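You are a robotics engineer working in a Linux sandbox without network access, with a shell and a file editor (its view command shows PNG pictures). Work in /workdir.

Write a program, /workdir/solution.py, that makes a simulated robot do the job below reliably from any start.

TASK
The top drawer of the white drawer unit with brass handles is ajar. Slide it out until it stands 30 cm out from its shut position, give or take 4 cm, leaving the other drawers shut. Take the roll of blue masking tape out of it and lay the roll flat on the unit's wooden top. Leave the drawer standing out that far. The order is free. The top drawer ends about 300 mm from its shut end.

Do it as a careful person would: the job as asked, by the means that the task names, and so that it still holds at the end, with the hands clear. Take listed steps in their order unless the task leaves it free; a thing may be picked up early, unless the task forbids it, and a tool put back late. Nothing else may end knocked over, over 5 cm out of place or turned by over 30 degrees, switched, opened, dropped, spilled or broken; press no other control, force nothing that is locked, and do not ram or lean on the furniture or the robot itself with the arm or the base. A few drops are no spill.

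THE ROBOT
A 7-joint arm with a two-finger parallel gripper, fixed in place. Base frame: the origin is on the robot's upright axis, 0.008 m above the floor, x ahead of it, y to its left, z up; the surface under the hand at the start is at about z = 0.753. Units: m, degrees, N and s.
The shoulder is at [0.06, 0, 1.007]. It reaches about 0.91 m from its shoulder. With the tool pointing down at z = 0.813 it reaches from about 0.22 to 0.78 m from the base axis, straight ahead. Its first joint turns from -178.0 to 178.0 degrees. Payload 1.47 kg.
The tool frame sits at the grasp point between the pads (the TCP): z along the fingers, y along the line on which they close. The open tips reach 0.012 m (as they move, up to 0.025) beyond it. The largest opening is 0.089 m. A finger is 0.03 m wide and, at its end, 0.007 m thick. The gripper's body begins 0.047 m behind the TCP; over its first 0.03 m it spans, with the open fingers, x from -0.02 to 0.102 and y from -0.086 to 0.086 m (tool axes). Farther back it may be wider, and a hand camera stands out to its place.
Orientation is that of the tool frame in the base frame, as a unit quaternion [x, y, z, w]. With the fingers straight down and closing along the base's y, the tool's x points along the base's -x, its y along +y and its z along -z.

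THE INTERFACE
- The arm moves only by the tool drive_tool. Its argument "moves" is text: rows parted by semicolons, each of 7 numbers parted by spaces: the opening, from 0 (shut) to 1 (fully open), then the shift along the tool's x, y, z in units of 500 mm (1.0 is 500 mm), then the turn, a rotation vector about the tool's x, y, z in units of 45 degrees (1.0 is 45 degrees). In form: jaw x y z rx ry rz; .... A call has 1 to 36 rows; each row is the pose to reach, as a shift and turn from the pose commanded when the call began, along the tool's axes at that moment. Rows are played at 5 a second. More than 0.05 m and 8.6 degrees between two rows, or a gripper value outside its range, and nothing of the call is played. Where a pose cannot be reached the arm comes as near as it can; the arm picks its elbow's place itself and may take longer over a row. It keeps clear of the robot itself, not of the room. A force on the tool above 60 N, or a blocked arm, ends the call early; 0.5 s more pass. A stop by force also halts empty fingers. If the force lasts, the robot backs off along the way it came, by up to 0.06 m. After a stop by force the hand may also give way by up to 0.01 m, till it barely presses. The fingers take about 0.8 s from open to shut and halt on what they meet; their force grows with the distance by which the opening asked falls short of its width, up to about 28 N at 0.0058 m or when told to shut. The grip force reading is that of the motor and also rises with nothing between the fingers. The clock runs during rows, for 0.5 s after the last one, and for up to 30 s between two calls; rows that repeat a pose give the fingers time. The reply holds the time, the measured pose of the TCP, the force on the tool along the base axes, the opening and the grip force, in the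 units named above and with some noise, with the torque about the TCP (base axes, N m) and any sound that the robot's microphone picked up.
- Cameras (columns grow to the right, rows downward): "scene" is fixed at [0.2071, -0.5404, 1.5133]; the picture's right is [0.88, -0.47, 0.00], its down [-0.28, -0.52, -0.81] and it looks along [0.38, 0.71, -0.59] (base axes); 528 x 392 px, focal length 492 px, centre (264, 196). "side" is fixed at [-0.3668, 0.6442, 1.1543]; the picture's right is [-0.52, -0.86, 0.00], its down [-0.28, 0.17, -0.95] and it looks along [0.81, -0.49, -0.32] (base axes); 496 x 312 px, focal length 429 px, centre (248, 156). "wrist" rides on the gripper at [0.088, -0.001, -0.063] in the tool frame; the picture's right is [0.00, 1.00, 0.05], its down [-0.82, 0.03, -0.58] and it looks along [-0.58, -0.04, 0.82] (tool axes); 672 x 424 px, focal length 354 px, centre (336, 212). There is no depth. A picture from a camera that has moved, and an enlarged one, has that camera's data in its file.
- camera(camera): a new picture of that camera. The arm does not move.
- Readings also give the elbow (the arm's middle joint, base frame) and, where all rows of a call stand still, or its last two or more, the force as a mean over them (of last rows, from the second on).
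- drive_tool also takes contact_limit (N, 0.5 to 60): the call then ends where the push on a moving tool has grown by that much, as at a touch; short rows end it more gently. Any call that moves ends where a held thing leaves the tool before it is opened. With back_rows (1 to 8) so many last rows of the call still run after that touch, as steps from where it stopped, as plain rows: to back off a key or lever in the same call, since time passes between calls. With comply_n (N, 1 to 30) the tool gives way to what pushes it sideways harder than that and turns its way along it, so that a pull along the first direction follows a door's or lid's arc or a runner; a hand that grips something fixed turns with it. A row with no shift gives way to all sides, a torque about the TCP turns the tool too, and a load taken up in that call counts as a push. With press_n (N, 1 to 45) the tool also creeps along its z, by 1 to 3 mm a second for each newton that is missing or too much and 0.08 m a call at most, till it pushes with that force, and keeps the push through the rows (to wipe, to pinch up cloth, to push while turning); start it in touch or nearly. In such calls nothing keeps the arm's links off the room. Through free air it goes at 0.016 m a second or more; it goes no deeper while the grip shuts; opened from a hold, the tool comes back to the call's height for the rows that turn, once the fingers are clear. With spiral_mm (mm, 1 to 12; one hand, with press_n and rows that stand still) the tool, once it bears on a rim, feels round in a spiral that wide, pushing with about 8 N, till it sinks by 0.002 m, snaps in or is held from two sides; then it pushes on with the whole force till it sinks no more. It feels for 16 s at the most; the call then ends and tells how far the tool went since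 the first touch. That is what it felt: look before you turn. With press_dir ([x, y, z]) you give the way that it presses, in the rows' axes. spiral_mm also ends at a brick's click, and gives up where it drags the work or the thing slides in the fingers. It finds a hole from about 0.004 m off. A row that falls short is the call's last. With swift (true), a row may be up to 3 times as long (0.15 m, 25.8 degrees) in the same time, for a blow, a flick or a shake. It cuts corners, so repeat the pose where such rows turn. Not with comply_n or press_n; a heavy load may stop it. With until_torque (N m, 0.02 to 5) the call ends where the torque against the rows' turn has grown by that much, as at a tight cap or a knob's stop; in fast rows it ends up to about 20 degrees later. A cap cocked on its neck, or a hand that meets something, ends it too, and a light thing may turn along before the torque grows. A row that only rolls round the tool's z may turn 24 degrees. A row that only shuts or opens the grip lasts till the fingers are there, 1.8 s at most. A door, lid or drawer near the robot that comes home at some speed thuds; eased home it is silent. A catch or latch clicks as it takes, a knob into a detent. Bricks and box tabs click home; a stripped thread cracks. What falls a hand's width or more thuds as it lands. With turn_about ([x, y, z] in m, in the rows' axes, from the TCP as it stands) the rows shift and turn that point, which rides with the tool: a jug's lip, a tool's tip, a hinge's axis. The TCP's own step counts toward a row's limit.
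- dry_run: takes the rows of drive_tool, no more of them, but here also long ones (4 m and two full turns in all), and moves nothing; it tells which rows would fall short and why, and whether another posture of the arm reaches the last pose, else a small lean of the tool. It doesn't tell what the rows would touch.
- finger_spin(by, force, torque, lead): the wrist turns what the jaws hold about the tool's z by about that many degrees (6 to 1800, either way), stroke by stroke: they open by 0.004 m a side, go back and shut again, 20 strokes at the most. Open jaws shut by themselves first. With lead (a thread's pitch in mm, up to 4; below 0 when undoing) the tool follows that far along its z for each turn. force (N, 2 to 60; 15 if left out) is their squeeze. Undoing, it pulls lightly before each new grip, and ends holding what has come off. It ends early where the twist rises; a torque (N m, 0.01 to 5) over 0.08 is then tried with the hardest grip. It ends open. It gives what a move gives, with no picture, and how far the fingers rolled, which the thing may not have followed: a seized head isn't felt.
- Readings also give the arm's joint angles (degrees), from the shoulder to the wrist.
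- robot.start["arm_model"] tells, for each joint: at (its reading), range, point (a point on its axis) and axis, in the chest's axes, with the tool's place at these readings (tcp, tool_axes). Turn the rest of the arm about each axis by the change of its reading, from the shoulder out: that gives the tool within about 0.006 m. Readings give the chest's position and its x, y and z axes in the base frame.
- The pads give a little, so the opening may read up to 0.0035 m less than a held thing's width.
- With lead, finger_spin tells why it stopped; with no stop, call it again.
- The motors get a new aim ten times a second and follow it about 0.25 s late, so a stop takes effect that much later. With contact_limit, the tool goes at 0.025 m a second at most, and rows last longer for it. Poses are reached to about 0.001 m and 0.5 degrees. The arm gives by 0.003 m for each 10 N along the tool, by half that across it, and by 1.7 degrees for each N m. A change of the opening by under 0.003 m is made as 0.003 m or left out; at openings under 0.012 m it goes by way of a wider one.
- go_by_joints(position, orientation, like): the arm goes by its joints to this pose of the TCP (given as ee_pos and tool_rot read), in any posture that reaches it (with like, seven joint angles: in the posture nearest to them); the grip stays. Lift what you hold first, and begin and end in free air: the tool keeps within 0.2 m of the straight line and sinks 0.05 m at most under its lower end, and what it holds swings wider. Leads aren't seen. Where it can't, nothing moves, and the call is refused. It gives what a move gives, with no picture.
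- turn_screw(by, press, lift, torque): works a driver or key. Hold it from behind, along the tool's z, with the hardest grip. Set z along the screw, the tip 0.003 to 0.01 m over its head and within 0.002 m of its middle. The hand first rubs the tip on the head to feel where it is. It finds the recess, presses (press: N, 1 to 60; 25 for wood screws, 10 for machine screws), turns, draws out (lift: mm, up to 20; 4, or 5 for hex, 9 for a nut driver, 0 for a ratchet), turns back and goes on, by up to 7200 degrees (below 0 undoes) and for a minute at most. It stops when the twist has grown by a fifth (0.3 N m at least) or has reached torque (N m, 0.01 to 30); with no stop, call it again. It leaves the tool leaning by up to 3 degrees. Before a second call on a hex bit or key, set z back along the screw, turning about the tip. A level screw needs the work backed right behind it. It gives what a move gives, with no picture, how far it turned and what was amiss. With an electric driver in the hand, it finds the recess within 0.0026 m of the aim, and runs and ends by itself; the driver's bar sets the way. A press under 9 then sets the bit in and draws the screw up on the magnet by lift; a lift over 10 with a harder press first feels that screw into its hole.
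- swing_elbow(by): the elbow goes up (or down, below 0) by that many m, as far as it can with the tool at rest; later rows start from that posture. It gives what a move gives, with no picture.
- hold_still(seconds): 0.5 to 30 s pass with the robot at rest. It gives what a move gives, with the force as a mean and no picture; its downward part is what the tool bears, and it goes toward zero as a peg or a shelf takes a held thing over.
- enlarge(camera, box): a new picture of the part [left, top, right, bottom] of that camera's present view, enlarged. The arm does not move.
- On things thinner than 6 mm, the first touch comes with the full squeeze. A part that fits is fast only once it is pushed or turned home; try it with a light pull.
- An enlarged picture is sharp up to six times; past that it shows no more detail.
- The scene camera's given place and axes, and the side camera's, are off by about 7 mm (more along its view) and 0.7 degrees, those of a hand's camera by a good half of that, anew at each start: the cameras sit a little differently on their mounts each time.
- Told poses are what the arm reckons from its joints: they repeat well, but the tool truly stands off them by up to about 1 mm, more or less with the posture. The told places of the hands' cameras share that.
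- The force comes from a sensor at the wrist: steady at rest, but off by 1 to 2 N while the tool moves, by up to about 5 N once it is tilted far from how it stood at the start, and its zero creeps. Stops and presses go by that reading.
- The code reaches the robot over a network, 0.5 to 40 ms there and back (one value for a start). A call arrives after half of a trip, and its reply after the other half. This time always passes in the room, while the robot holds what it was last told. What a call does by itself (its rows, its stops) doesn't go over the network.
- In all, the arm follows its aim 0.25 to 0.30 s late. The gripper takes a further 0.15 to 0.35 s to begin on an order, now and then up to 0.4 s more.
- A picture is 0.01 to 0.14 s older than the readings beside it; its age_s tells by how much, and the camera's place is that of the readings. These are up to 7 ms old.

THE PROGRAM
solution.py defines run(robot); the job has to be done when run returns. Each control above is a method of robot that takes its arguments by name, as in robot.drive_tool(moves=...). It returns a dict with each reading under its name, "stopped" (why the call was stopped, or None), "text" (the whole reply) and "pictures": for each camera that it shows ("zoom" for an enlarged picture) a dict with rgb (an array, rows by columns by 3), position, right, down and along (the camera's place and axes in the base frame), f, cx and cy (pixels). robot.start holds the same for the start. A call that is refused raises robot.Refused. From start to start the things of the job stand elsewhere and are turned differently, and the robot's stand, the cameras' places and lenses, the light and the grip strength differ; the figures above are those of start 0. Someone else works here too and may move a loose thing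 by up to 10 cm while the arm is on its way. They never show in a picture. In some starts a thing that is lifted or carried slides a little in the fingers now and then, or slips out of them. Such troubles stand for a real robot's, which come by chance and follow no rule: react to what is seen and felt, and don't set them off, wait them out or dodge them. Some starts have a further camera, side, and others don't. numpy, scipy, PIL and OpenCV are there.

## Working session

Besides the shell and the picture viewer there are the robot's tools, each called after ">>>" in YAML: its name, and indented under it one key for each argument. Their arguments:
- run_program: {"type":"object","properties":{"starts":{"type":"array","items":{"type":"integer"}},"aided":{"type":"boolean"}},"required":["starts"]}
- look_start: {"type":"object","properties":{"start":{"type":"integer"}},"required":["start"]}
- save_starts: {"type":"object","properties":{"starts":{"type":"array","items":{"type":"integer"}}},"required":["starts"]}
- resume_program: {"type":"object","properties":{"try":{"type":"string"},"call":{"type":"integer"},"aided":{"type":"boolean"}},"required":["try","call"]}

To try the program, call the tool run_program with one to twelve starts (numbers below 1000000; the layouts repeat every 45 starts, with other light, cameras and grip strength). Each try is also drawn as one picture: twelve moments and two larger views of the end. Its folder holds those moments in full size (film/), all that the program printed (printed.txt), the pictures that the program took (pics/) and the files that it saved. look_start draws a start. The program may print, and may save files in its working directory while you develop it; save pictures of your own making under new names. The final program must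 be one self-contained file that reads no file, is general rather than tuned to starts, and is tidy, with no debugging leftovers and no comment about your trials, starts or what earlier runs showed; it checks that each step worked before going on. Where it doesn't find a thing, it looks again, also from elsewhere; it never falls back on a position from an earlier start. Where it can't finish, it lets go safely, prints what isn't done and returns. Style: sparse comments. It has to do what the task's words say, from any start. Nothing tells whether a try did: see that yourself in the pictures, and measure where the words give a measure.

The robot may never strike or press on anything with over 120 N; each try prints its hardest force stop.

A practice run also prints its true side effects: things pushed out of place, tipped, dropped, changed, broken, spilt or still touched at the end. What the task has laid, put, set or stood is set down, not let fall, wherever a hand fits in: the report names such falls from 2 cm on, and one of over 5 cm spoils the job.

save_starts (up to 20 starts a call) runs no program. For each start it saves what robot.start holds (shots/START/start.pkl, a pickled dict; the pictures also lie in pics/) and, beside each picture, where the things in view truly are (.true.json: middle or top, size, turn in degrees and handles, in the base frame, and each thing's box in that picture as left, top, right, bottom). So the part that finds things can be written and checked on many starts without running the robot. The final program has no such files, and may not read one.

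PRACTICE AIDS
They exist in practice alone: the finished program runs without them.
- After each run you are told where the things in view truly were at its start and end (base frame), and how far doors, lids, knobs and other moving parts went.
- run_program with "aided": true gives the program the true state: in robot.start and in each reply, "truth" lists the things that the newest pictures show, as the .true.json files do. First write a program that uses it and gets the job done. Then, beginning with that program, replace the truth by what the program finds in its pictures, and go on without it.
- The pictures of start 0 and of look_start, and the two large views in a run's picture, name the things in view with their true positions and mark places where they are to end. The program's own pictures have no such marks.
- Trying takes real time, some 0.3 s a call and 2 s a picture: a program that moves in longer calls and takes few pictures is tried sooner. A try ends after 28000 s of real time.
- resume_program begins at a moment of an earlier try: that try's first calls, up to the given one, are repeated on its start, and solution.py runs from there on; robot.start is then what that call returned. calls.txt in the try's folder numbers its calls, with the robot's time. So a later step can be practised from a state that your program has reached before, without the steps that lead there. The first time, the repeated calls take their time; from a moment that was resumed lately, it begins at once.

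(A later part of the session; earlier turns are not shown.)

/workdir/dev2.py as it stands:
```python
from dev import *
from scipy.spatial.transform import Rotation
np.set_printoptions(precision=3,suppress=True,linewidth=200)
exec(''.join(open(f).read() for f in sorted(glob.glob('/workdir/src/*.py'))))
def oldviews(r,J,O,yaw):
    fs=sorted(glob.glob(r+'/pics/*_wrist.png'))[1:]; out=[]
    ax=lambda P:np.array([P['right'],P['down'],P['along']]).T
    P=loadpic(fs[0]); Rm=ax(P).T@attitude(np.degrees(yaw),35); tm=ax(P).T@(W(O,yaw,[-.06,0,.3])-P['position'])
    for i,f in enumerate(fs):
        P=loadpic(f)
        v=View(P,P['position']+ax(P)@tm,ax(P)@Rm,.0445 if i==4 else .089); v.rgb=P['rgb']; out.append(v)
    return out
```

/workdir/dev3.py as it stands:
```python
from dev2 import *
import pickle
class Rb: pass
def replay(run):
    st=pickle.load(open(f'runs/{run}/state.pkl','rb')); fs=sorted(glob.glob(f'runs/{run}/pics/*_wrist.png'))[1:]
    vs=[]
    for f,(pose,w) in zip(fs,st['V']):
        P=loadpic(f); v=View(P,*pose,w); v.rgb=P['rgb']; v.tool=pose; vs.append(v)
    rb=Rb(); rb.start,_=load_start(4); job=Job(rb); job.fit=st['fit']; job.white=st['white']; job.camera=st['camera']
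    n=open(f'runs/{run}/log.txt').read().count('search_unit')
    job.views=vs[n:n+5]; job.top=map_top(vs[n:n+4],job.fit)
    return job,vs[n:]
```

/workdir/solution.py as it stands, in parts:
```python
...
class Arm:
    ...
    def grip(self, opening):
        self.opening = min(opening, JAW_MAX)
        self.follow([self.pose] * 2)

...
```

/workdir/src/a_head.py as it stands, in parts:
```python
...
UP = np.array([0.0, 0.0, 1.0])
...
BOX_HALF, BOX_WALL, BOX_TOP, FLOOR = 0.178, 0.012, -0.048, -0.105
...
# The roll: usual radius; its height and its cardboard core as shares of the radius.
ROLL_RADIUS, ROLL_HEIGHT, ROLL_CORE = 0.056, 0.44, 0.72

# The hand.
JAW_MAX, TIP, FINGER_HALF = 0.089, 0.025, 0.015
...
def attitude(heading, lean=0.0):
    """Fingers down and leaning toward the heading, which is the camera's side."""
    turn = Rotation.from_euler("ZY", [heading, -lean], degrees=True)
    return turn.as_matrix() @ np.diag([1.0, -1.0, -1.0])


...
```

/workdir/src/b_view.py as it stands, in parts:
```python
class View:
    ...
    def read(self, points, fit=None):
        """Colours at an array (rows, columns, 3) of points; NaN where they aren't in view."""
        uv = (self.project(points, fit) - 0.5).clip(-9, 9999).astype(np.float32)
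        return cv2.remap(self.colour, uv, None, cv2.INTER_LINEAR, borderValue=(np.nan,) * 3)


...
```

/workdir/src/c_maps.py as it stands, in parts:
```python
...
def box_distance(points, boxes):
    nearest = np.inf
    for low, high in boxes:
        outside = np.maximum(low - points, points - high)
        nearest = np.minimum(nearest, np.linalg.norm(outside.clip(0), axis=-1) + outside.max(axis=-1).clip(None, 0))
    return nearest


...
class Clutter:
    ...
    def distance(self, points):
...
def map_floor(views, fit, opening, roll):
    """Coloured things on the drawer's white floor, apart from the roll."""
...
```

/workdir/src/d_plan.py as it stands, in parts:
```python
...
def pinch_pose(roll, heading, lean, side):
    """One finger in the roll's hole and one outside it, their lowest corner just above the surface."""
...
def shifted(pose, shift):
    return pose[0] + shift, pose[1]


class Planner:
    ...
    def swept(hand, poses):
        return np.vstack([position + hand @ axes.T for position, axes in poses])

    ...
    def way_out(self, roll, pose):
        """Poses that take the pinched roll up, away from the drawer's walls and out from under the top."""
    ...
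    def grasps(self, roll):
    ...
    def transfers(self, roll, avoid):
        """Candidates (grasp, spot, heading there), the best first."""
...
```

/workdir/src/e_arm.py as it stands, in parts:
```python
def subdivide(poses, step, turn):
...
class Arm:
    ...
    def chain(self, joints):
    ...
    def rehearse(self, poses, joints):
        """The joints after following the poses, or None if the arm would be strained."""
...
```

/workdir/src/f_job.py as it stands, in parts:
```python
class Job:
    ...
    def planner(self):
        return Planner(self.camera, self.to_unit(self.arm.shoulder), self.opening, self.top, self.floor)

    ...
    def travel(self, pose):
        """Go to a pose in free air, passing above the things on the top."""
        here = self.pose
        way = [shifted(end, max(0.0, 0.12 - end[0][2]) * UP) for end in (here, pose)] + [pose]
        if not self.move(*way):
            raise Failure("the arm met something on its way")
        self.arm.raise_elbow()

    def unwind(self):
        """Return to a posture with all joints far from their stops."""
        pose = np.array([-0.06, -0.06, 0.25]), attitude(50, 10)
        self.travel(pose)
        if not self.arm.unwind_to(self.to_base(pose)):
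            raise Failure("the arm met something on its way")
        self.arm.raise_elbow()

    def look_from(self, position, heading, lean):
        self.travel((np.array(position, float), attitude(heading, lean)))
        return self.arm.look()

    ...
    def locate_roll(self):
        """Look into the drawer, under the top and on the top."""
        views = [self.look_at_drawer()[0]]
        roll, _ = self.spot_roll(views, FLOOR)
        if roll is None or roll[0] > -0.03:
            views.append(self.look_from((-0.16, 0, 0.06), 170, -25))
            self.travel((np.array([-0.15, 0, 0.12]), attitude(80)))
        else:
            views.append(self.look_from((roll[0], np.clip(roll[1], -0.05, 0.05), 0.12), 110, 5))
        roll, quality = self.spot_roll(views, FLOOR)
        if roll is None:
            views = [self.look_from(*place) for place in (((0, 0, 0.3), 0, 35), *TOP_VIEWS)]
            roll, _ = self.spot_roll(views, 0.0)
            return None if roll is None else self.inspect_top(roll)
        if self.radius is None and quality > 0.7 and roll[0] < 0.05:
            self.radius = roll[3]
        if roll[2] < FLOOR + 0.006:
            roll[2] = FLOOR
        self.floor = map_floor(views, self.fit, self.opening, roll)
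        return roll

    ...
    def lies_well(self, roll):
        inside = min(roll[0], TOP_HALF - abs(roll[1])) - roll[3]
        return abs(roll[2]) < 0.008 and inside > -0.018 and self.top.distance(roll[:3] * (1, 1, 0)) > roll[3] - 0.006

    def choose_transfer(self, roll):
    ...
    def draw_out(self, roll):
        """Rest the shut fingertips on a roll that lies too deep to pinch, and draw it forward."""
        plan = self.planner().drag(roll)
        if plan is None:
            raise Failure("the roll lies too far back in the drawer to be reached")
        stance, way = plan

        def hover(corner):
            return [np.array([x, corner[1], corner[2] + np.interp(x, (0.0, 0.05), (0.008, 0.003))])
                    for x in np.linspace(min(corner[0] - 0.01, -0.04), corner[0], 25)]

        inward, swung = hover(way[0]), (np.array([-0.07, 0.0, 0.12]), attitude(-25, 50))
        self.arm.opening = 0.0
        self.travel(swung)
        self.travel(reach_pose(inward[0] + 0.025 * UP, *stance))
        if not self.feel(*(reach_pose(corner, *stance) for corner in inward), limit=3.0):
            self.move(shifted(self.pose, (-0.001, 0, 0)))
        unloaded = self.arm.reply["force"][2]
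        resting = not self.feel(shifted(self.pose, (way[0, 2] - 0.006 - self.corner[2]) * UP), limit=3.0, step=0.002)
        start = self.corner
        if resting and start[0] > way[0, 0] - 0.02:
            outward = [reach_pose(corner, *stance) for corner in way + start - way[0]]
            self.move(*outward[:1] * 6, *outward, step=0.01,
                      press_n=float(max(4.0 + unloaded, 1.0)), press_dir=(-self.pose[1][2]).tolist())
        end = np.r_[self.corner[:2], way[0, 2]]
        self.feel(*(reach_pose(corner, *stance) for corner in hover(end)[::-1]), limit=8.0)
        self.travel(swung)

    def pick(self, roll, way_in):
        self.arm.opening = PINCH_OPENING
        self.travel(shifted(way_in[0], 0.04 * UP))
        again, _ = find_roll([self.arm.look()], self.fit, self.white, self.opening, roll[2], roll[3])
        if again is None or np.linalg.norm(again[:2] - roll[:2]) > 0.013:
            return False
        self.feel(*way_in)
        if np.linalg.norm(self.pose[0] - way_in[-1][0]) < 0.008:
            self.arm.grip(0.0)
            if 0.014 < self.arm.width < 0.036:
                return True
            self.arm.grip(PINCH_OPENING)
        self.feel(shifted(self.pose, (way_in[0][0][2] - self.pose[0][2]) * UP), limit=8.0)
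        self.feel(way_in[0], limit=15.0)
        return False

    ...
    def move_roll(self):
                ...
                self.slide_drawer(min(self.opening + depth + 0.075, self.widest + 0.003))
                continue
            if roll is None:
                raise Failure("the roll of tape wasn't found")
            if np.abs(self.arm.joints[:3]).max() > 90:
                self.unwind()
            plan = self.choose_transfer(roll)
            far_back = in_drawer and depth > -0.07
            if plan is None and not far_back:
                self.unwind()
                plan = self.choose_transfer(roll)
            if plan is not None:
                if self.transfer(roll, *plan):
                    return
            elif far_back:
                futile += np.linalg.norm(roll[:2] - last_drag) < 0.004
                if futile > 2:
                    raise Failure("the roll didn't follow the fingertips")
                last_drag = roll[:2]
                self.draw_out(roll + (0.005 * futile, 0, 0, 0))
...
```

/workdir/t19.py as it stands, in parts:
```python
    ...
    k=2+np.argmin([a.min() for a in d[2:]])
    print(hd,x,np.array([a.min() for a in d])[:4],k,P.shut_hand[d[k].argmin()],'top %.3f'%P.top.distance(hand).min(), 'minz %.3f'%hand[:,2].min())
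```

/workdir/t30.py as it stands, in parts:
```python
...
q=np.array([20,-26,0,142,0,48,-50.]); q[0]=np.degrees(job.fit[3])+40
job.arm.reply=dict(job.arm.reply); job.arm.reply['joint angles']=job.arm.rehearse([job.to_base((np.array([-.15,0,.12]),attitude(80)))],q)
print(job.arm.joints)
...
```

View /workdir/pics/w.png

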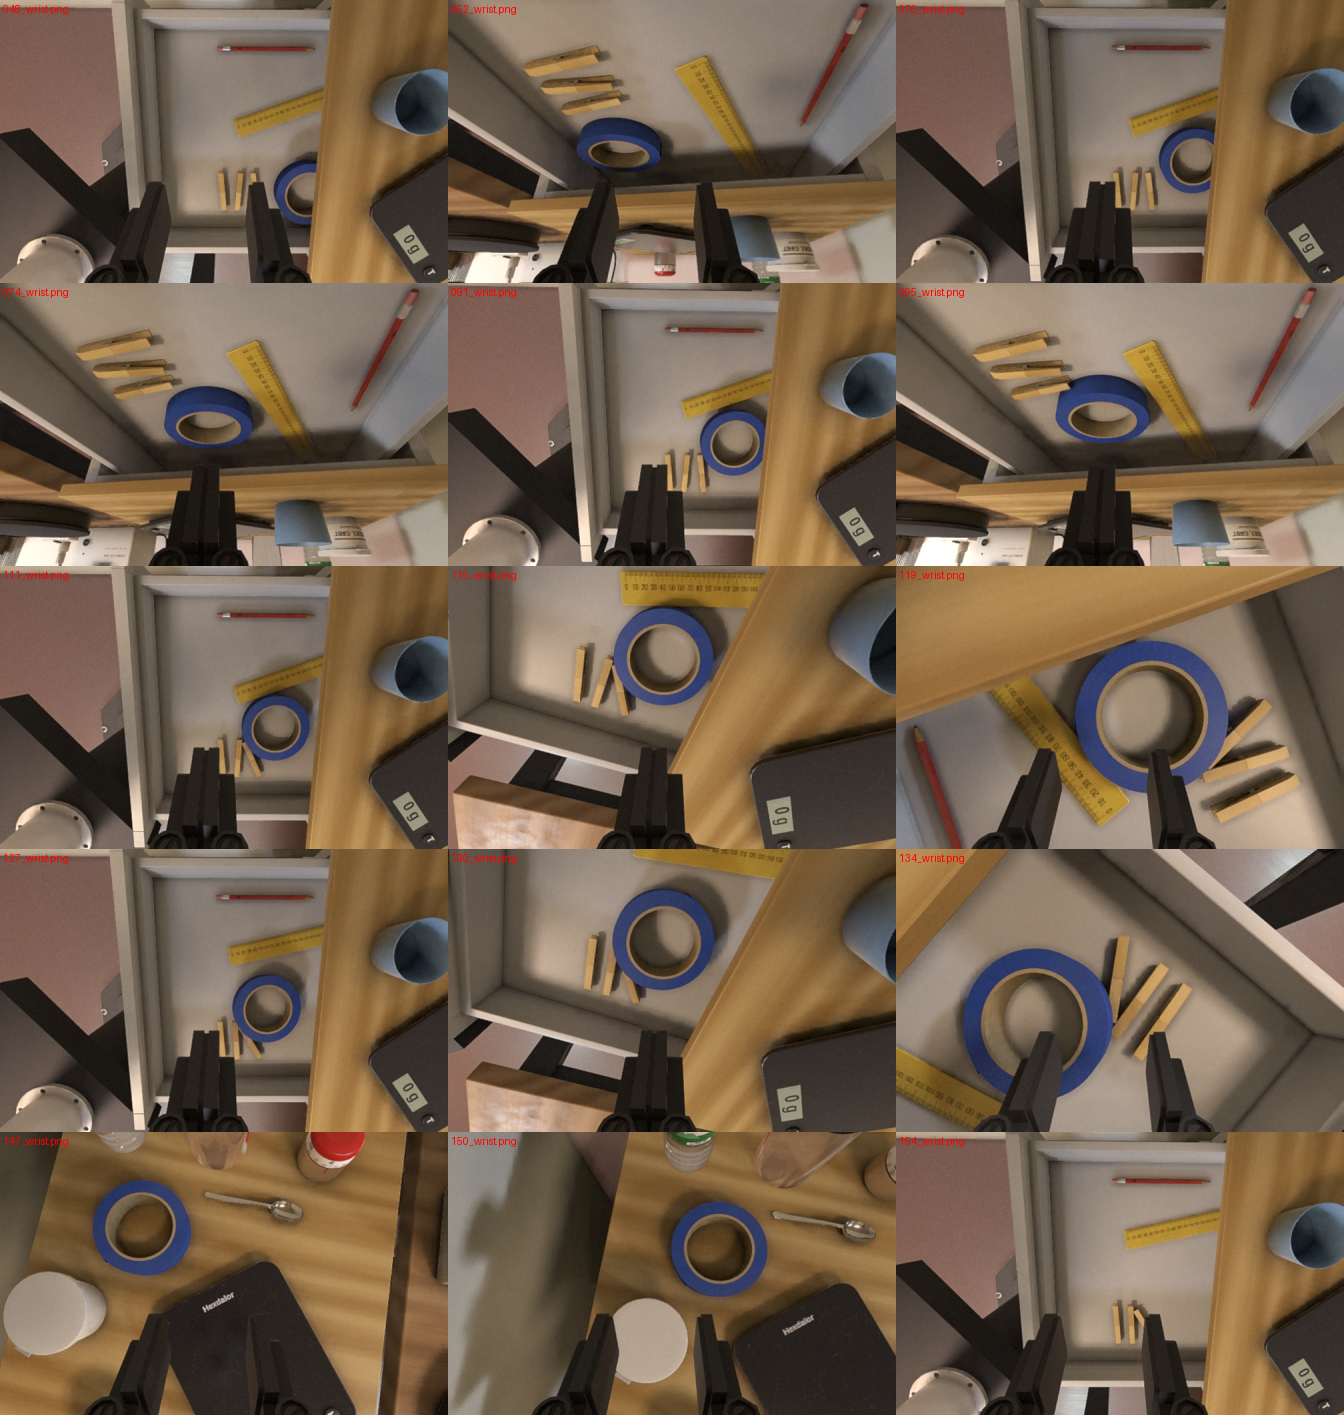

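```bash
cd /workdir && export OMP_NUM_THREADS=1 OPENBLAS_NUM_THREADS=1 && grep -B3 "^locate_roll" runs/035_start83/log.txt | grep "^    " | cut -c1-90; cat > t35.py <<'EOF'
from dev3 import *
np.set_printoptions(precision=3,suppress=True,linewidth=200)
job,vs=replay('035_start83'); job.opening=.286
for roll,k in ((np.array([-0.003,-0.038,-0.105,0.057]),7),(np.array([-0.022,-0.037,-0.105,0.058]),9)):
    job.floor=map_floor(vs[k:k+2],job.fit,job.opening,roll)
    P=job.planner(); G=P.grasps(roll); print(roll,P.shoulder,[(round(g[0],3),)+g[1:] for g in G])
    T=P.transfers(roll,[]); print(len(T))
    job.arm.reply=dict(job.arm.reply); job.arm.reply['joint angles']=[-20,-23,20,150,10,52,-52]
    for g in G:
        pose=pinch_pose(roll,*g[1:]); wi=P.way_out(roll,pose)[::-1]+[pose]
        way=[shifted(wi[0],max(0,.12-wi[0][0][2])*UP)]+wi
        print(g[1:],job.arm.rehearse(map(job.to_base,way),job.arm.joints))
    for lean in (35,45,50,55):
      for h in (-30,-20,-10,0,10,20):
        out=[]
        for side in (-1,1):
            pose=pinch_pose(roll,h,lean,side); way=[pose]+P.way_out(roll,pose)
            pts=P.swept(P.open_hand,way+[shifted(way[-1],.04*UP)]); pts=pts[pts[:,2]>roll[2]+.012]
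            b=box_distance(pts,P.boxes); t=P.top.distance(pts)
            out+=['box %.3f'%b.min(),pts[b.argmin()],'top %.3f'%t.min(),pts[t.argmin()]]
        if h in (-20,-10,0): print(lean,h,*out)
EOF
python t35.py
```

```text
    66.3 [-0.15  -0.001  0.119] miss 1 [  7 -20  -9 148  -4  53 -38] F [-0.1, 0.0, 0.3] w 
    115.9 [-0.15 -0.    0.12] miss 1 [-16 -21  14 148   6  52 -46] F [-0.2, -0.1, 0.0] w 0
    166.4 [-0.15  0.    0.12] miss 0 [-14 -20  12 148   5  52 -46] F [-0.2, 0.3, 0.2] w 0.
    210.3 [-0.041 -0.037  0.12 ] miss 1 [ 16  -7 -33 134   2  51 -88] F [0.0, 0.0, 0.1] w 
    238.2 [-0.056 -0.034  0.12 ] miss 1 [  3  -8 -18 136   3  51 -88] F [0.0, 0.0, 0.1] w 
[-0.003 -0.038 -0.105  0.057] [-0.418 -0.214  0.222] [(np.float64(0.022), 0, 35, -1), (np.float64(0.021), -10, 35, -1), (np.float64(0.02), -20, 35, -1), (np.float64(0.015), 10, 35, 1), (np.float64(0.015), 0, 35, 1), (np.float64(0.015), -30, 35, -1), (np.float64(0.014), 20, 35, 1), (np.float64(0.013), 0, 45, -1), (np.float64(0.012), -10, 45, -1), (np.float64(0.012), -20, 45, -1), (np.float64(0.012), -30, 45, -1), (np.float64(0.012), 40, 35, 1), (np.float64(0.011), 30, 35, 1), (np.float64(0.01), 10, 45, -1), (np.float64(0.008), -10, 45, 1), (np.float64(0.008), 0, 45, 1), (np.float64(0.007), 40, 45, 1), (np.float64(0.006), 30, 45, 1), (np.float64(0.006), 20, 45, 1), (np.float64(0.006), 10, 45, 1), (np.float64(0.004), 50, 45, 1), (np.float64(-0.007), -40, 35, -1), (np.float64(-0.012), -40, 45, -1), (np.float64(-0.022), -50, 45, -1)]
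96
(0, 35, -1) None
(-10, 35, -1) None
(-20, 35, -1) None
(10, 35, 1) None
(0, 35, 1) None
(-30, 35, -1) None
(20, 35, 1) None
(0, 45, -1) None
(-10, 45, -1) None
(-20, 45, -1) None
(-30, 45, -1) None
(40, 35, 1) None
(30, 35, 1) None
(10, 45, -1) None
(-10, 45, 1) None
(0, 45, 1) None
(40, 45, 1) None
(30, 45, 1) None
(20, 45, 1) None
(10, 45, 1) None
(50, 45, 1) None
(-40, 35, -1) None
(-40, 45, -1) None
(-50, 45, -1) [-107.85   -64.876  122.09   140.091   31.763   20.734   83.814]
35 -20 box 0.014 [-0.014 -0.025 -0.01 ] top 0.035 [ 0.035 -0.078  0.033] box -0.006 [ 0.016  0.057 -0.01 ] top 0.031 [0.064 0.004 0.065]
35 -10 box 0.016 [-0.016 -0.027 -0.01 ] top 0.030 [ 0.041 -0.071  0.033] box 0.001 [-0.001  0.058 -0.01 ] top 0.023 [0.056 0.015 0.065]
35 0 box 0.018 [-0.018 -0.029 -0.01 ] top 0.027 [ 0.046 -0.084  0.033] box 0.018 [-0.018  0.057 -0.01 ] top 0.025 [0.046 0.024 0.065]
45 -20 box 0.024 [-0.024 -0.021 -0.013] top 0.055 [ 0.017 -0.071  0.04 ] box -0.003 [ 0.005  0.06  -0.013] top 0.034 [0.044 0.011 0.056]
45 -10 box 0.027 [-0.027 -0.025 -0.013] top 0.053 [ 0.022 -0.067  0.04 ] box 0.012 [-0.012  0.06  -0.013] top 0.036 [0.037 0.018 0.04 ]
45 0 box 0.024 [-0.055 -0.154 -0.049] top 0.046 [ 0.027 -0.084  0.04 ] box 0.029 [-0.029  0.057 -0.013] top 0.038 [0.027 0.024 0.04 ]
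50 -20 box 0.028 [-0.016 -0.002 -0.039] top 0.064 [ 0.008 -0.068  0.042] box -0.001 [ 0.001  0.062 -0.015] top 0.036 [0.038 0.014 0.042]
50 -10 box 0.031 [-0.031 -0.024 -0.015] top 0.062 [ 0.013 -0.066  0.042] box 0.016 [-0.016  0.061 -0.015] top 0.040 [0.028 0.02  0.042]
50 0 box 0.024 [-0.056 -0.154 -0.054] top 0.055 [ 0.017 -0.084  0.042] box 0.033 [-0.033  0.057 -0.015] top 0.046 [0.017 0.024 0.042]
55 -20 box 0.031 [-0.017 -0.002 -0.042] top 0.073 [-0.001 -0.065  0.043] box 0.004 [-0.003  0.063 -0.019] top 0.040 [0.029 0.017 0.043]
55 -10 box 0.031 [-0.049 -0.148 -0.042] top 0.071 [ 0.004 -0.064  0.043] box 0.020 [-0.02   0.062 -0.019] top 0.047 [0.019 0.021 0.043]
55 0 box 0.024 [-0.067 -0.154 -0.052] top 0.064 [ 0.008 -0.084  0.043] box 0.036 [-0.002  0.028 -0.06 ] top 0.054 [0.008 0.024 0.043]
[-0.022 -0.037 -0.105  0.058] [-0.418 -0.214  0.222] [(np.float64(0.022), 10, 35, -1), (np.float64(0.022), 0, 35, -1), (np.float64(0.021), -10, 35, -1), (np.float64(0.02), 0, 20, -1), (np.float64(0.019), -10, 20, -1), (np.float64(0.018), 60, 35, 1), (np.float64(0.017), 50, 35, 1), (np.float64(0.016), 30, 20, 1), (np.float64(0.015), 30, 35, 1), (np.float64(0.015), 20, 20, 1), (np.float64(0.015), 20, 35, 1), (np.float64(0.015), 40, 35, 1), (np.float64(0.015), 10, 35, 1), (np.float64(0.015), 0, 35, 1), (np.float64(0.015), -10, 35, 1), (np.float64(0.014), 50, 20, 1), (np.float64(0.013), 10, 45, -1), (np.float64(0.013), 0, 45, -1), (np.float64(0.012), -10, 45, -1), (np.float64(0.012), 60, 45, 1), (np.float64(0.012), 40, 20, 1), (np.float64(0.012), 10, 20, 1), (np.float64(0.012), 0, 20, 1), (np.float64(0.011), 70, 35, 1), (np.float64(0.011), 20, 45, -1), (np.float64(0.008), -20, 45, 1), (np.float64(0.007), -20, 45, -1), (np.float64(0.006), 30, 45, 1), (np.float64(0.006), 70, 45,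 1), (np.float64(0.006), 20, 45, 1), (np.float64(0.006), 40, 45, 1), (np.float64(0.006), 10, 45, 1), (np.float64(0.006), 50, 45, 1), (np.float64(0.006), 0, 45, 1), (np.float64(0.006), -10, 45, 1), (np.float64(0.002), -20, 35, -1), (np.float64(-0.002), -20, 20, -1), (np.float64(-0.013), -30, 45, -1), (np.float64(-0.032), -30, 35, -1), (np.float64(-0.035), -50, 35, -1), (np.float64(-0.039), -50, 45, -1), (np.float64(-0.039), -30, 20, -1), (np.float64(-0.04), -40, 35, -1), (np.float64(-0.041), -50, 20, -1), (np.float64(-0.043), -40, 20, -1), (np.float64(-0.049), -40, 45, -1)]
184
(10, 35, -1) None
(0, 35, -1) None
(-10, 35, -1) None
(0, 20, -1) None
(-10, 20, -1) None
(60, 35, 1) None
(50, 35, 1) None
(30, 20, 1) None
(30, 35, 1) None
(20, 20, 1) None
(20, 35, 1) None
(40, 35, 1) None
(10, 35, 1) None
(0, 35, 1) None
(-10, 35, 1) None
(50, 20, 1) None
(10, 45, -1) None
(0, 45, -1) None
(-10, 45, -1) None
(60, 45, 1) None
(40, 20, 1) None
(10, 20, 1) None
(0, 20, 1) None
(70, 35, 1) [   8.345   21.912  -26.553  145.787  110.133   35.507 -149.847]
(20, 45, -1) None
(-20, 45, 1) None
(-20, 45, -1) None
(30, 45, 1) None
(70, 45, 1) [  13.133   26.995  -37.231  148.264  116.071   53.325 -157.93 ]
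(20, 45, 1) None
(40, 45, 1) None
(10, 45, 1) None
(50, 45, 1) None
(0, 45, 1) None
(-10, 45, 1) None
(-20, 35, -1) None
(-20, 20, -1) None
(-30, 45, -1) None
(-30, 35, -1) None
(-50, 35, -1) [-113.411  -50.489  123.664  145.315   27.013   15.539   81.53 ]
(-50, 45, -1) [-104.03   -64.176  122.074  142.568   32.571   21.399   85.139]
(-30, 20, -1) None
(-40, 35, -1) None
(-50, 20, -1) [-135.419  -31.33   132.701  147.285   12.782   11.257   79.361]
(-40, 20, -1) None
(-40, 45, -1) None
35 -20 box 0.032 [-0.026 -0.005 -0.034] top 0.055 [ 0.016 -0.077  0.033] box 0.003 [-0.003  0.058 -0.01 ] top 0.038 [0.045 0.006 0.065]
35 -10 box 0.031 [-0.069 -0.147 -0.043] top 0.050 [ 0.022 -0.07   0.033] box 0.020 [-0.02  0.06 -0.01] top 0.036 [0.037 0.017 0.065]
35 0 box 0.024 [-0.061 -0.154 -0.051] top 0.044 [ 0.027 -0.084  0.033] box 0.032 [0.011 0.026 0.032] top 0.037 [0.027 0.026 0.065]
45 -20 box 0.038 [-0.032 -0.003 -0.037] top 0.075 [-0.002 -0.071  0.04 ] box 0.013 [-0.013  0.062 -0.013] top 0.047 [0.028 0.012 0.04 ]
45 -10 box 0.032 [-0.074 -0.146 -0.047] top 0.070 [ 0.003 -0.067  0.04 ] box 0.030 [-0.03   0.062 -0.013] top 0.047 [0.019 0.02  0.04 ]
45 0 box 0.024 [-0.073 -0.154 -0.049] top 0.063 [ 0.008 -0.084  0.04 ] box 0.038 [-0.008  0.026  0.037] top 0.052 [0.008 0.026 0.04 ]
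50 -20 box 0.041 [-0.084 -0.138 -0.039] top 0.084 [-0.011 -0.068  0.042] box 0.017 [-0.017  0.064 -0.015] top 0.051 [0.019 0.015 0.042]
50 -10 box 0.032 [-0.066 -0.148 -0.039] top 0.079 [-0.006 -0.065  0.042] box 0.034 [-0.025  0.082 -0.039] top 0.055 [0.009 0.021 0.042]
50 0 box 0.024 [-0.075 -0.154 -0.054] top 0.072 [-0.001 -0.084  0.042] box 0.041 [-0.017  0.026  0.038] top 0.060 [-0.001  0.026  0.042]
55 -20 box 0.032 [-0.247 -0.069  0.006] top 0.094 [-0.02  -0.065  0.043] box 0.021 [-0.021  0.065 -0.019] top 0.054 [0.011 0.018 0.043]
55 -10 box 0.031 [-0.067 -0.147 -0.042] top 0.088 [-0.015 -0.064  0.043] box 0.037 [-0.027  0.082 -0.042] top 0.062 [0.001 0.023 0.043]
55 0 box 0.024 [-0.085 -0.154 -0.052] top 0.081 [-0.01  -0.084  0.043] box 0.044 [-0.01   0.026  0.043] top 0.069 [-0.01   0.026  0.043]
```

```bash
cd /workdir && export OMP_NUM_THREADS=1 OPENBLAS_NUM_THREADS=1 && grep -A2 "^dragplan" runs/035_start83/log.txt | grep "^    " | cut -c1-90; grep -A8 "^plan ((" runs/035_start83/log.txt | cut -c1-150; cat > t36.py <<'EOF'
from dev3 import *
np.set_printoptions(precision=3,suppress=True,linewidth=200)
job,vs=replay('035_start83'); job.opening=.286
def why(arm,poses,joints):
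    lo=99;sl=99;el=9
    for goal,goal_axes in subdivide([arm.chain(joints)[:2]]+list(poses),.03,6.):
        for _ in range(3):
            position,axes,pivots,spindles=arm.chain(joints)
            error=np.r_[4*(goal-position),Rotation.from_matrix(goal_axes@axes.T).as_rotvec()]
            J=np.hstack([4*np.cross(spindles,position-pivots),spindles]).T
            joints=joints+np.degrees(J.T@np.linalg.solve(J@J.T+1e-3*np.eye(6),error))
        lo=min(lo,joints[5]); sl=min(sl,np.minimum(joints-arm.limits[:,0],arm.limits[:,1]-joints).min()); el=min(el,pivots[3,2]-arm.shoulder[2])
    return 'j6min %.0f slack %.0f elbow %.2f'%(lo,sl,el),joints.round().astype(int)
roll=np.array([-0.003,-0.038,-0.105,0.057])
job.floor=map_floor(vs[7:9],job.fit,job.opening,roll)
P=job.planner(); G=P.grasps(roll)
for g in G[:16]:
    pose=pinch_pose(roll,*g[1:]); wi=P.way_out(roll,pose)[::-1]+[pose]
    way=[shifted(wi[0],max(0,.12-wi[0][0][2])*UP)]+wi
    sw=(np.array([-0.07,0,0.12]),attitude(-25,50))
    print(g[1:],*why(job.arm,map(job.to_base,way),np.array([-16,-21,14,148,6,52,-46.])),'| low from swung',*why(job.arm,map(job.to_base,[shifted(wi[0],.04*UP)]+wi),np.array([-30,-14,35,152,-65,43,125.])))
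EOF
python t36.py
```

```text
    73.2 [-0.07   0.002  0.12 ] miss 2 [-63 -34  71 153 -34  28 104] F [-0.3, -0.2, 0.1] w
    76.8 [-0.049 -0.095 -0.019] miss 1 [ -34    8   22  157 -130   42  162] F [0.2, -0.4, 
    123.4 [-0.07  -0.     0.119] miss 1 [-69 -54  83 154  10  24  71] F [0.0, -0.2, 0.1] w
    127.5 [-0.067 -0.036 -0.019] miss 1 [ -51   15   51  155 -117   51  156] F [0.2, 0.0, 
    175.0 [-0.07  0.    0.12] miss 0 [-68 -53  82 154   8  24  74] F [0.1, -0.1, 0.4] w 0.
    178.8 [-0.084 -0.033 -0.019] miss 2 [-31  15  39 151 -95  56 157] F [0.3, 0.0, 0.2] w 
plan ((-20, 35), (0, 35), array([ 0.352, -0.174,  0.   ,  0.057]), 'h 0.055') 2.9s
    220.8 [-0.068  0.007 -0.004] miss 1 [-35  11  36 146 -83  36 134] F [-0.1, -0.1, 0.0] w 0.0451   
  pic 15
 find_roll (array([-0.042, -0.037, -0.105,  0.058]), 0.9)
    226.4 [-0.034  0.008 -0.071] miss 1 [ -34   29   32  137 -100   42  144] F [0.2, -0.1, 0.3] w 0.0451 4.0  
    227.9 [-0.034  0.008 -0.071] miss 0 [ -34   29   32  137 -100   41  144] F [0.4, 0.1, 0.0] w 0.0218   
pick True opening 0.286 
    229.2 [-0.068  0.007 -0.014] miss 447 [-36  13  36 145 -86  37 136] F [0.3, -0.1, 0.1] w 0.0  in row 5: the held thing left the tool; the commande
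lay False opening 0.286 
--
plan ((-50, 35), (15, 35), array([0.34 , 0.09 , 0.   , 0.058]), 'h 0.055') 2.6s
    248.9 [-0.114 -0.056  0.004] miss 0 [-89 -24  96 155 -22  29 117] F [0.2, -0.2, 0.3] w 0.0444   
  pic 18
 find_roll (array([-0.058, -0.035, -0.098,  0.057]), 0.87)
    254.4 [-0.096 -0.055 -0.064] miss 1 [-115  -36  122  151  -15   16  116] F [0.1, 0.3, 0.3] w 0.0444 4.0  
    256.2 [-0.096 -0.056 -0.064] miss 1 [-115  -36  122  150  -15   16  116] F [0.3, -0.2, 0.2] w 0.0233   
pick True opening 0.286 
    268.7 [0.345 0.045 0.088] miss 1 [-175  -64  134   63   56   36  -21] F [0.1, 0.2, -1.6] w 0.0215   
    272.0 [0.345 0.046 0.042] miss 16 [-176  -69  134   62   62   33  -24] F [0.5, 0.2, -1.2] w 0.0215 3.0 in row 14: the force on the tool changed by
(0, 35, -1) j6min -38 slack 7 elbow 0.19 [-152  -42  137  155   -9  -38   49] | low from swung j6min 14 slack 20 elbow 0.25 [ -43   24   19  141 -139   23  150]
(-10, 35, -1) j6min -29 slack 8 elbow 0.19 [-141  -44  131  155   -6  -29   62] | low from swung j6min 19 slack 22 elbow 0.25 [ -42   23   22  142 -125   28  148]
(-20, 35, -1) j6min -19 slack 11 elbow 0.19 [-133  -44  128  154   -2  -19   72] | low from swung j6min 25 slack 22 elbow 0.25 [ -40   23   24  143 -112   33  148]
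(10, 35, 1) j6min -34 slack 14 elbow 0.19 [-143  -43  137  150  -11  -34   50] | low from swung j6min 17 slack 25 elbow 0.24 [ -39   27   25  137 -134   24  142]
(0, 35, 1) j6min -25 slack 17 elbow 0.18 [-136  -45  133  148   -9  -25   62] | low from swung j6min 22 slack 27 elbow 0.24 [ -37   28   26  136 -121   29  140]
(-30, 35, -1) j6min -8 slack 15 elbow 0.19 [-127  -45  127  152    2   -8   80] | low from swung j6min 31 slack 23 elbow 0.25 [ -38   24   25  142 -100   38  148]
(20, 35, 1) j6min -41 slack 11 elbow 0.20 [-154  -40  144  152  -14  -41   37] | low from swung j6min 12 slack 23 elbow 0.24 [ -39   27   23  136 -149   19  147]
(0, 45, -1) j6min -51 slack 3 elbow 0.13 [-144  -56  136  156    2  -51   56] | low from swung j6min 27 slack 10 elbow 0.25 [ -42   24   22  146 -148   39  161]
(-10, 45, -1) j6min -38 slack 5 elbow 0.13 [-131  -58  131  156    5  -38   69] | low from swung j6min 31 slack 13 elbow 0.25 [ -41   25   26  147 -133   43  159]
(-20, 45, -1) j6min -24 slack 9 elbow 0.13 [-122  -58  128  155    8  -24   78] | low from swung j6min 37 slack 14 elbow 0.24 [ -38   26   28  145 -119   48  158]
(-30, 45, -1) j6min -9 slack 13 elbow 0.13 [-116  -57  126  152   12   -9   84] | low from swung j6min 42 slack 15 elbow 0.24 [ -35   27   29  143 -105   52  158]
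(40, 35, 1) j6min -49 slack 8 elbow 0.19 [ 124  -41 -140  155   13  -42  -42] | low from swung j6min 8 slack -25 elbow 0.25 [ -29   24   14  136 -196   14  179]
(30, 35, 1) j6min -47 slack 9 elbow 0.21 [ -2  34 -13 154 -10 -43  10] | low from swung j6min 8 slack 4 elbow 0.24 [ -35   26   19  136 -170   15  159]
(10, 45, -1) j6min -76 slack 3 elbow 0.16 [-41  48  24 153  19 -66 -16] | low from swung j6min 23 slack 6 elbow 0.25 [ -41   24   18  145 -164   34  165]
(-10, 45, 1) j6min -22 slack 17 elbow 0.13 [-121  -58  128  146    6  -22   74] | low from swung j6min 39 slack 21 elbow 0.23 [ -33   31   30  137 -119   47  151]
(0, 45, 1) j6min -35 slack 14 elbow 0.13 [-127  -57  132  149    4  -35   65] | low from swung j6min 34 slack 19 elbow 0.23 [ -36   30   29  140 -131   43  152]
```

```bash
cd /workdir && export OMP_NUM_THREADS=1 OPENBLAS_NUM_THREADS=1 && grep swing runs/035_start83/calls.txt; sed -i 's/map(job.to_base,\[shifted(wi\[0\],.04\*UP)\]+wi)/map(job.to_base,way)/' t36.py && python t36.py | sed 's/j6min.*| low/high/'
```

```text
2 5.7 s swing_elbow
8 15.1 s swing_elbow
12 19.9 s swing_elbow
35 56.4 s swing_elbow
43 74.7 s swing_elbow
51 106.0 s swing_elbow
59 125.3 s swing_elbow
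67 156.6 s swing_elbow
75 177.0 s swing_elbow
83 207.4 s swing_elbow
96 235.3 s swing_elbow
120 288.1 s swing_elbow
(0, 35, -1) high from swung j6min 2 slack 12 elbow 0.25 [ -49   24   25  141 -138   25  147]
(-10, 35, -1) high from swung j6min 12 slack 13 elbow 0.25 [ -49   24   28  143 -125   31  145]
(-20, 35, -1) high from swung j6min 20 slack 16 elbow 0.25 [ -46   24   29  143 -112   36  146]
(10, 35, 1) high from swung j6min 6 slack 19 elbow 0.24 [ -41   28   28  137 -133   25  140]
(0, 35, 1) high from swung j6min 15 slack 23 elbow 0.24 [ -37   28   26  136 -121   29  139]
(-30, 35, -1) high from swung j6min 29 slack 19 elbow 0.25 [ -41   25   28  142 -100   39  148]
(20, 35, 1) high from swung j6min -6 slack 16 elbow 0.24 [ -31   26   16  136 -153   18  153]
(0, 45, -1) high from swung j6min 6 slack 8 elbow 0.25 [ -31   23   13  146 -149   36  165]
(-10, 45, -1) high from swung j6min 15 slack 12 elbow 0.25 [ -44   25   28  147 -133   44  157]
(-20, 45, -1) high from swung j6min 26 slack 14 elbow 0.24 [ -45   27   34  146 -119   51  156]
(-30, 45, -1) high from swung j6min 37 slack 15 elbow 0.24 [ -39   29   33  143 -106   54  157]
(40, 35, 1) high from swung j6min -47 slack 8 elbow 0.21 [-31  34  12 155 -10 -41 -14]
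(30, 35, 1) high from swung j6min -50 slack 9 elbow 0.18 [-155  -44  137  151  -29  -49   39]
(10, 45, -1) high from swung j6min -1 slack -12 elbow 0.25 [  -1   24  -17  144 -171   31  187]
(-10, 45, 1) high from swung j6min 28 slack 21 elbow 0.23 [ -34   32   30  137 -119   48  150]
(0, 45, 1) high from swung j6min 18 slack 19 elbow 0.23 [ -36   30   29  140 -131   43  152]
```

```bash
cd /workdir && cat > t37.py <<'EOF'
import glob,re,numpy as np
lv=[];wr=[];fl=[]
num=lambda s:[float(x) for x in re.findall(r'-?\d+\.\d*',s)]
for f in sorted(glob.glob('runs/0*/log.txt')):
    if int(f[5:8])<25: continue
    L=open(f).read().split('\n'); r=None
    for i,l in enumerate(L):
        if l.startswith('inspect_top ['): lv.append((num(l)[2],f[5:-8]))
        if l.startswith('locate_roll ['):
            r=num(l)[3]; z=num(L[i-1])[2]
            if z<-.05: fl.append((round(z+.105,3),f[5:-8]))
        if l.startswith('pick True'): wr.append((round(float(L[i-1].split(' w ')[1].split()[0])/r,3),f[5:-8]))
print(np.unique([a for a,_ in lv],return_counts=True)); print(sorted(lv)[-6:])
print(np.unique([a for a,_ in fl],return_counts=True)); print(sorted(fl)[-14:])
print(len(wr),sorted(wr)[:4],sorted(wr)[-6:])
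EOF
python t37.py
```

```text
(array([-0.002, -0.001,  0.   ,  0.001,  0.002,  0.003,  0.004,  0.005,
        0.006,  0.018]), array([ 1,  1, 12, 13, 17,  4,  8,  2,  2,  1]))
[(0.004, '035_start110'), (0.005, '025_start19'), (0.005, '026_start19'), (0.006, '035_start109'), (0.006, '035_start111'), (0.018, '028_start18')]
(array([-0.008, -0.005, -0.003, -0.002, -0.001,  0.   ,  0.001,  0.002,
        0.003,  0.004,  0.005,  0.006,  0.007,  0.008,  0.01 ]), array([ 1,  2,  9, 59, 24, 23, 13, 12,  7, 10,  4,  3,  1,  2,  3]))
[(0.004, '035_start111'), (0.005, '025_start19'), (0.005, '030_start48'), (0.005, '033_start32'), (0.005, '035_start109'), (0.006, '025_start6'), (0.006, '026_start19'), (0.006, '035_start111'), (0.007, '035_start109'), (0.008, '035_start111'), (0.008, '035_start83'), (0.01, '025_start9'), (0.01, '025_start9'), (0.01, '035_start111')]
74 [(0.346, '035_start109'), (0.347, '035_start111'), (0.349, '028_start2'), (0.356, '030_start99')] [(0.394, '027_start29'), (0.394, '030_start48'), (0.395, '025_start9'), (0.4, '025_start9'), (0.402, '035_start83'), (0.439, '030_start48')]
```

```bash
cd /workdir && export OMP_NUM_THREADS=1 OPENBLAS_NUM_THREADS=1 && python - <<'EOF'
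def sub(f,a,b):
    s=open(f).read(); assert s.count(a)==1,(f,a,s.count(a)); open(f,'w').write(s.replace(a,b))
f='src/f_job.py'
sub(f,'''    def look_from(self''','''    def swing_in(self):
        """Turn the wrist out to the side, from where the hand can lean toward the unit."""
        self.travel((np.array([-0.07, 0.0, 0.12]), attitude(-25, 50)))

    def look_from(self''')
sub(f,'''        if roll[2] < FLOOR + 0.006:
            roll[2] = FLOOR
''','''        roll[2] = max(FLOOR, roll[2] - LEVEL_DOUBT)
''')
sub(f,'''        return abs(roll[2]) < 0.008 and inside > -0.018 and self.top.distance(roll[:3] * (1, 1, 0)) > roll[3] - 0.006
''','''        gap = self.top.distance(roll[:3] * (1, 1, 0)) - roll[3]
        return roll[2] < LEVEL_DOUBT and inside > -0.018 and gap > -0.006
''')
sub(f,'''        inward, swung = hover(way[0]), (np.array([-0.07, 0.0, 0.12]), attitude(-25, 50))
        self.arm.opening = 0.0
        self.travel(swung)
''','''        inward = hover(way[0])
        self.arm.opening = 0.0
''')
sub(f,'''        self.travel(swung)
''','''        self.swing_in()
''')
sub(f,'''        if np.linalg.norm(self.pose[0] - way_in[-1][0]) < 0.008:
            self.arm.grip(0.0)
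            if 0.014 < self.arm.width < 0.036:
''','''        if self.pose[0][2] < way_in[-1][0][2] + 0.012:
            self.arm.grip(0.0)
            if 0.25 < self.arm.width / roll[3] < 0.48:
''')
sub(f,'''            if plan is None and not far_back:
                self.unwind()
                plan = self.choose_transfer(roll)
''','''            if plan is None:
                change_posture = self.swing_in if far_back else self.unwind
                change_posture()
                plan = self.choose_transfer(roll)
''')
sub('src/a_head.py','''ROLL_RADIUS, ROLL_HEIGHT, ROLL_CORE = 0.056, 0.44, 0.72
''','''ROLL_RADIUS, ROLL_HEIGHT, ROLL_CORE = 0.056, 0.44, 0.72
LEVEL_DOUBT = 0.009
''')
EOF
cat t25.py | head -40; cat src/*.py trace.py > solution.py; python -m pyflakes solution.py 2>/dev/null | head; python -c "import ast;ast.parse(open('solution.py').read())"; awk 'length>120' src/*.py
```

```text
from dev3 import *
import sys
from multiprocessing import Pool
def one(run):
    job,vs=replay(run); job.opening=.31
    q=np.array([20,-26,0,142,0,48,-50.]); q[0]=np.degrees(job.fit[3])+40
    job.arm.reply=dict(job.arm.reply); job.arm.reply['joint angles']=job.arm.rehearse([job.to_base((np.array([-.15,0,.12]),attitude(80)))],q)
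    out=run+'\n'
    for x in (.02,-.03,-.075,-.14,-.215):
        row=''
        for y in (.12,0,-.12):
            roll=np.array([x,y,FLOOR,.058]); p=job.choose_transfer(roll)
            if p:
                R=p[0][-1][1]; h=[w[0][2]-p[1][-1][0][2] for w in p[1]]
                row+='%5d/%2d (%.2f %5.2f) %2d %2d |'%(round(np.degrees(np.arctan2(R[1,0],R[0,0]))),round(np.degrees(np.arcsin(R[2,0]))),*p[2][:2],round(1000*max(h)),round(1000*h[-2]))
            else: d=job.planner().drag(roll); row+=('   d%4d'%d[0] if d and x>-.07 else '    NONE')+' '*20+'|'
        out+='%6.3f'%x+row+'\n'
    return out
with Pool(2) as P: print(*P.map(one,sys.argv[1:],1))
```

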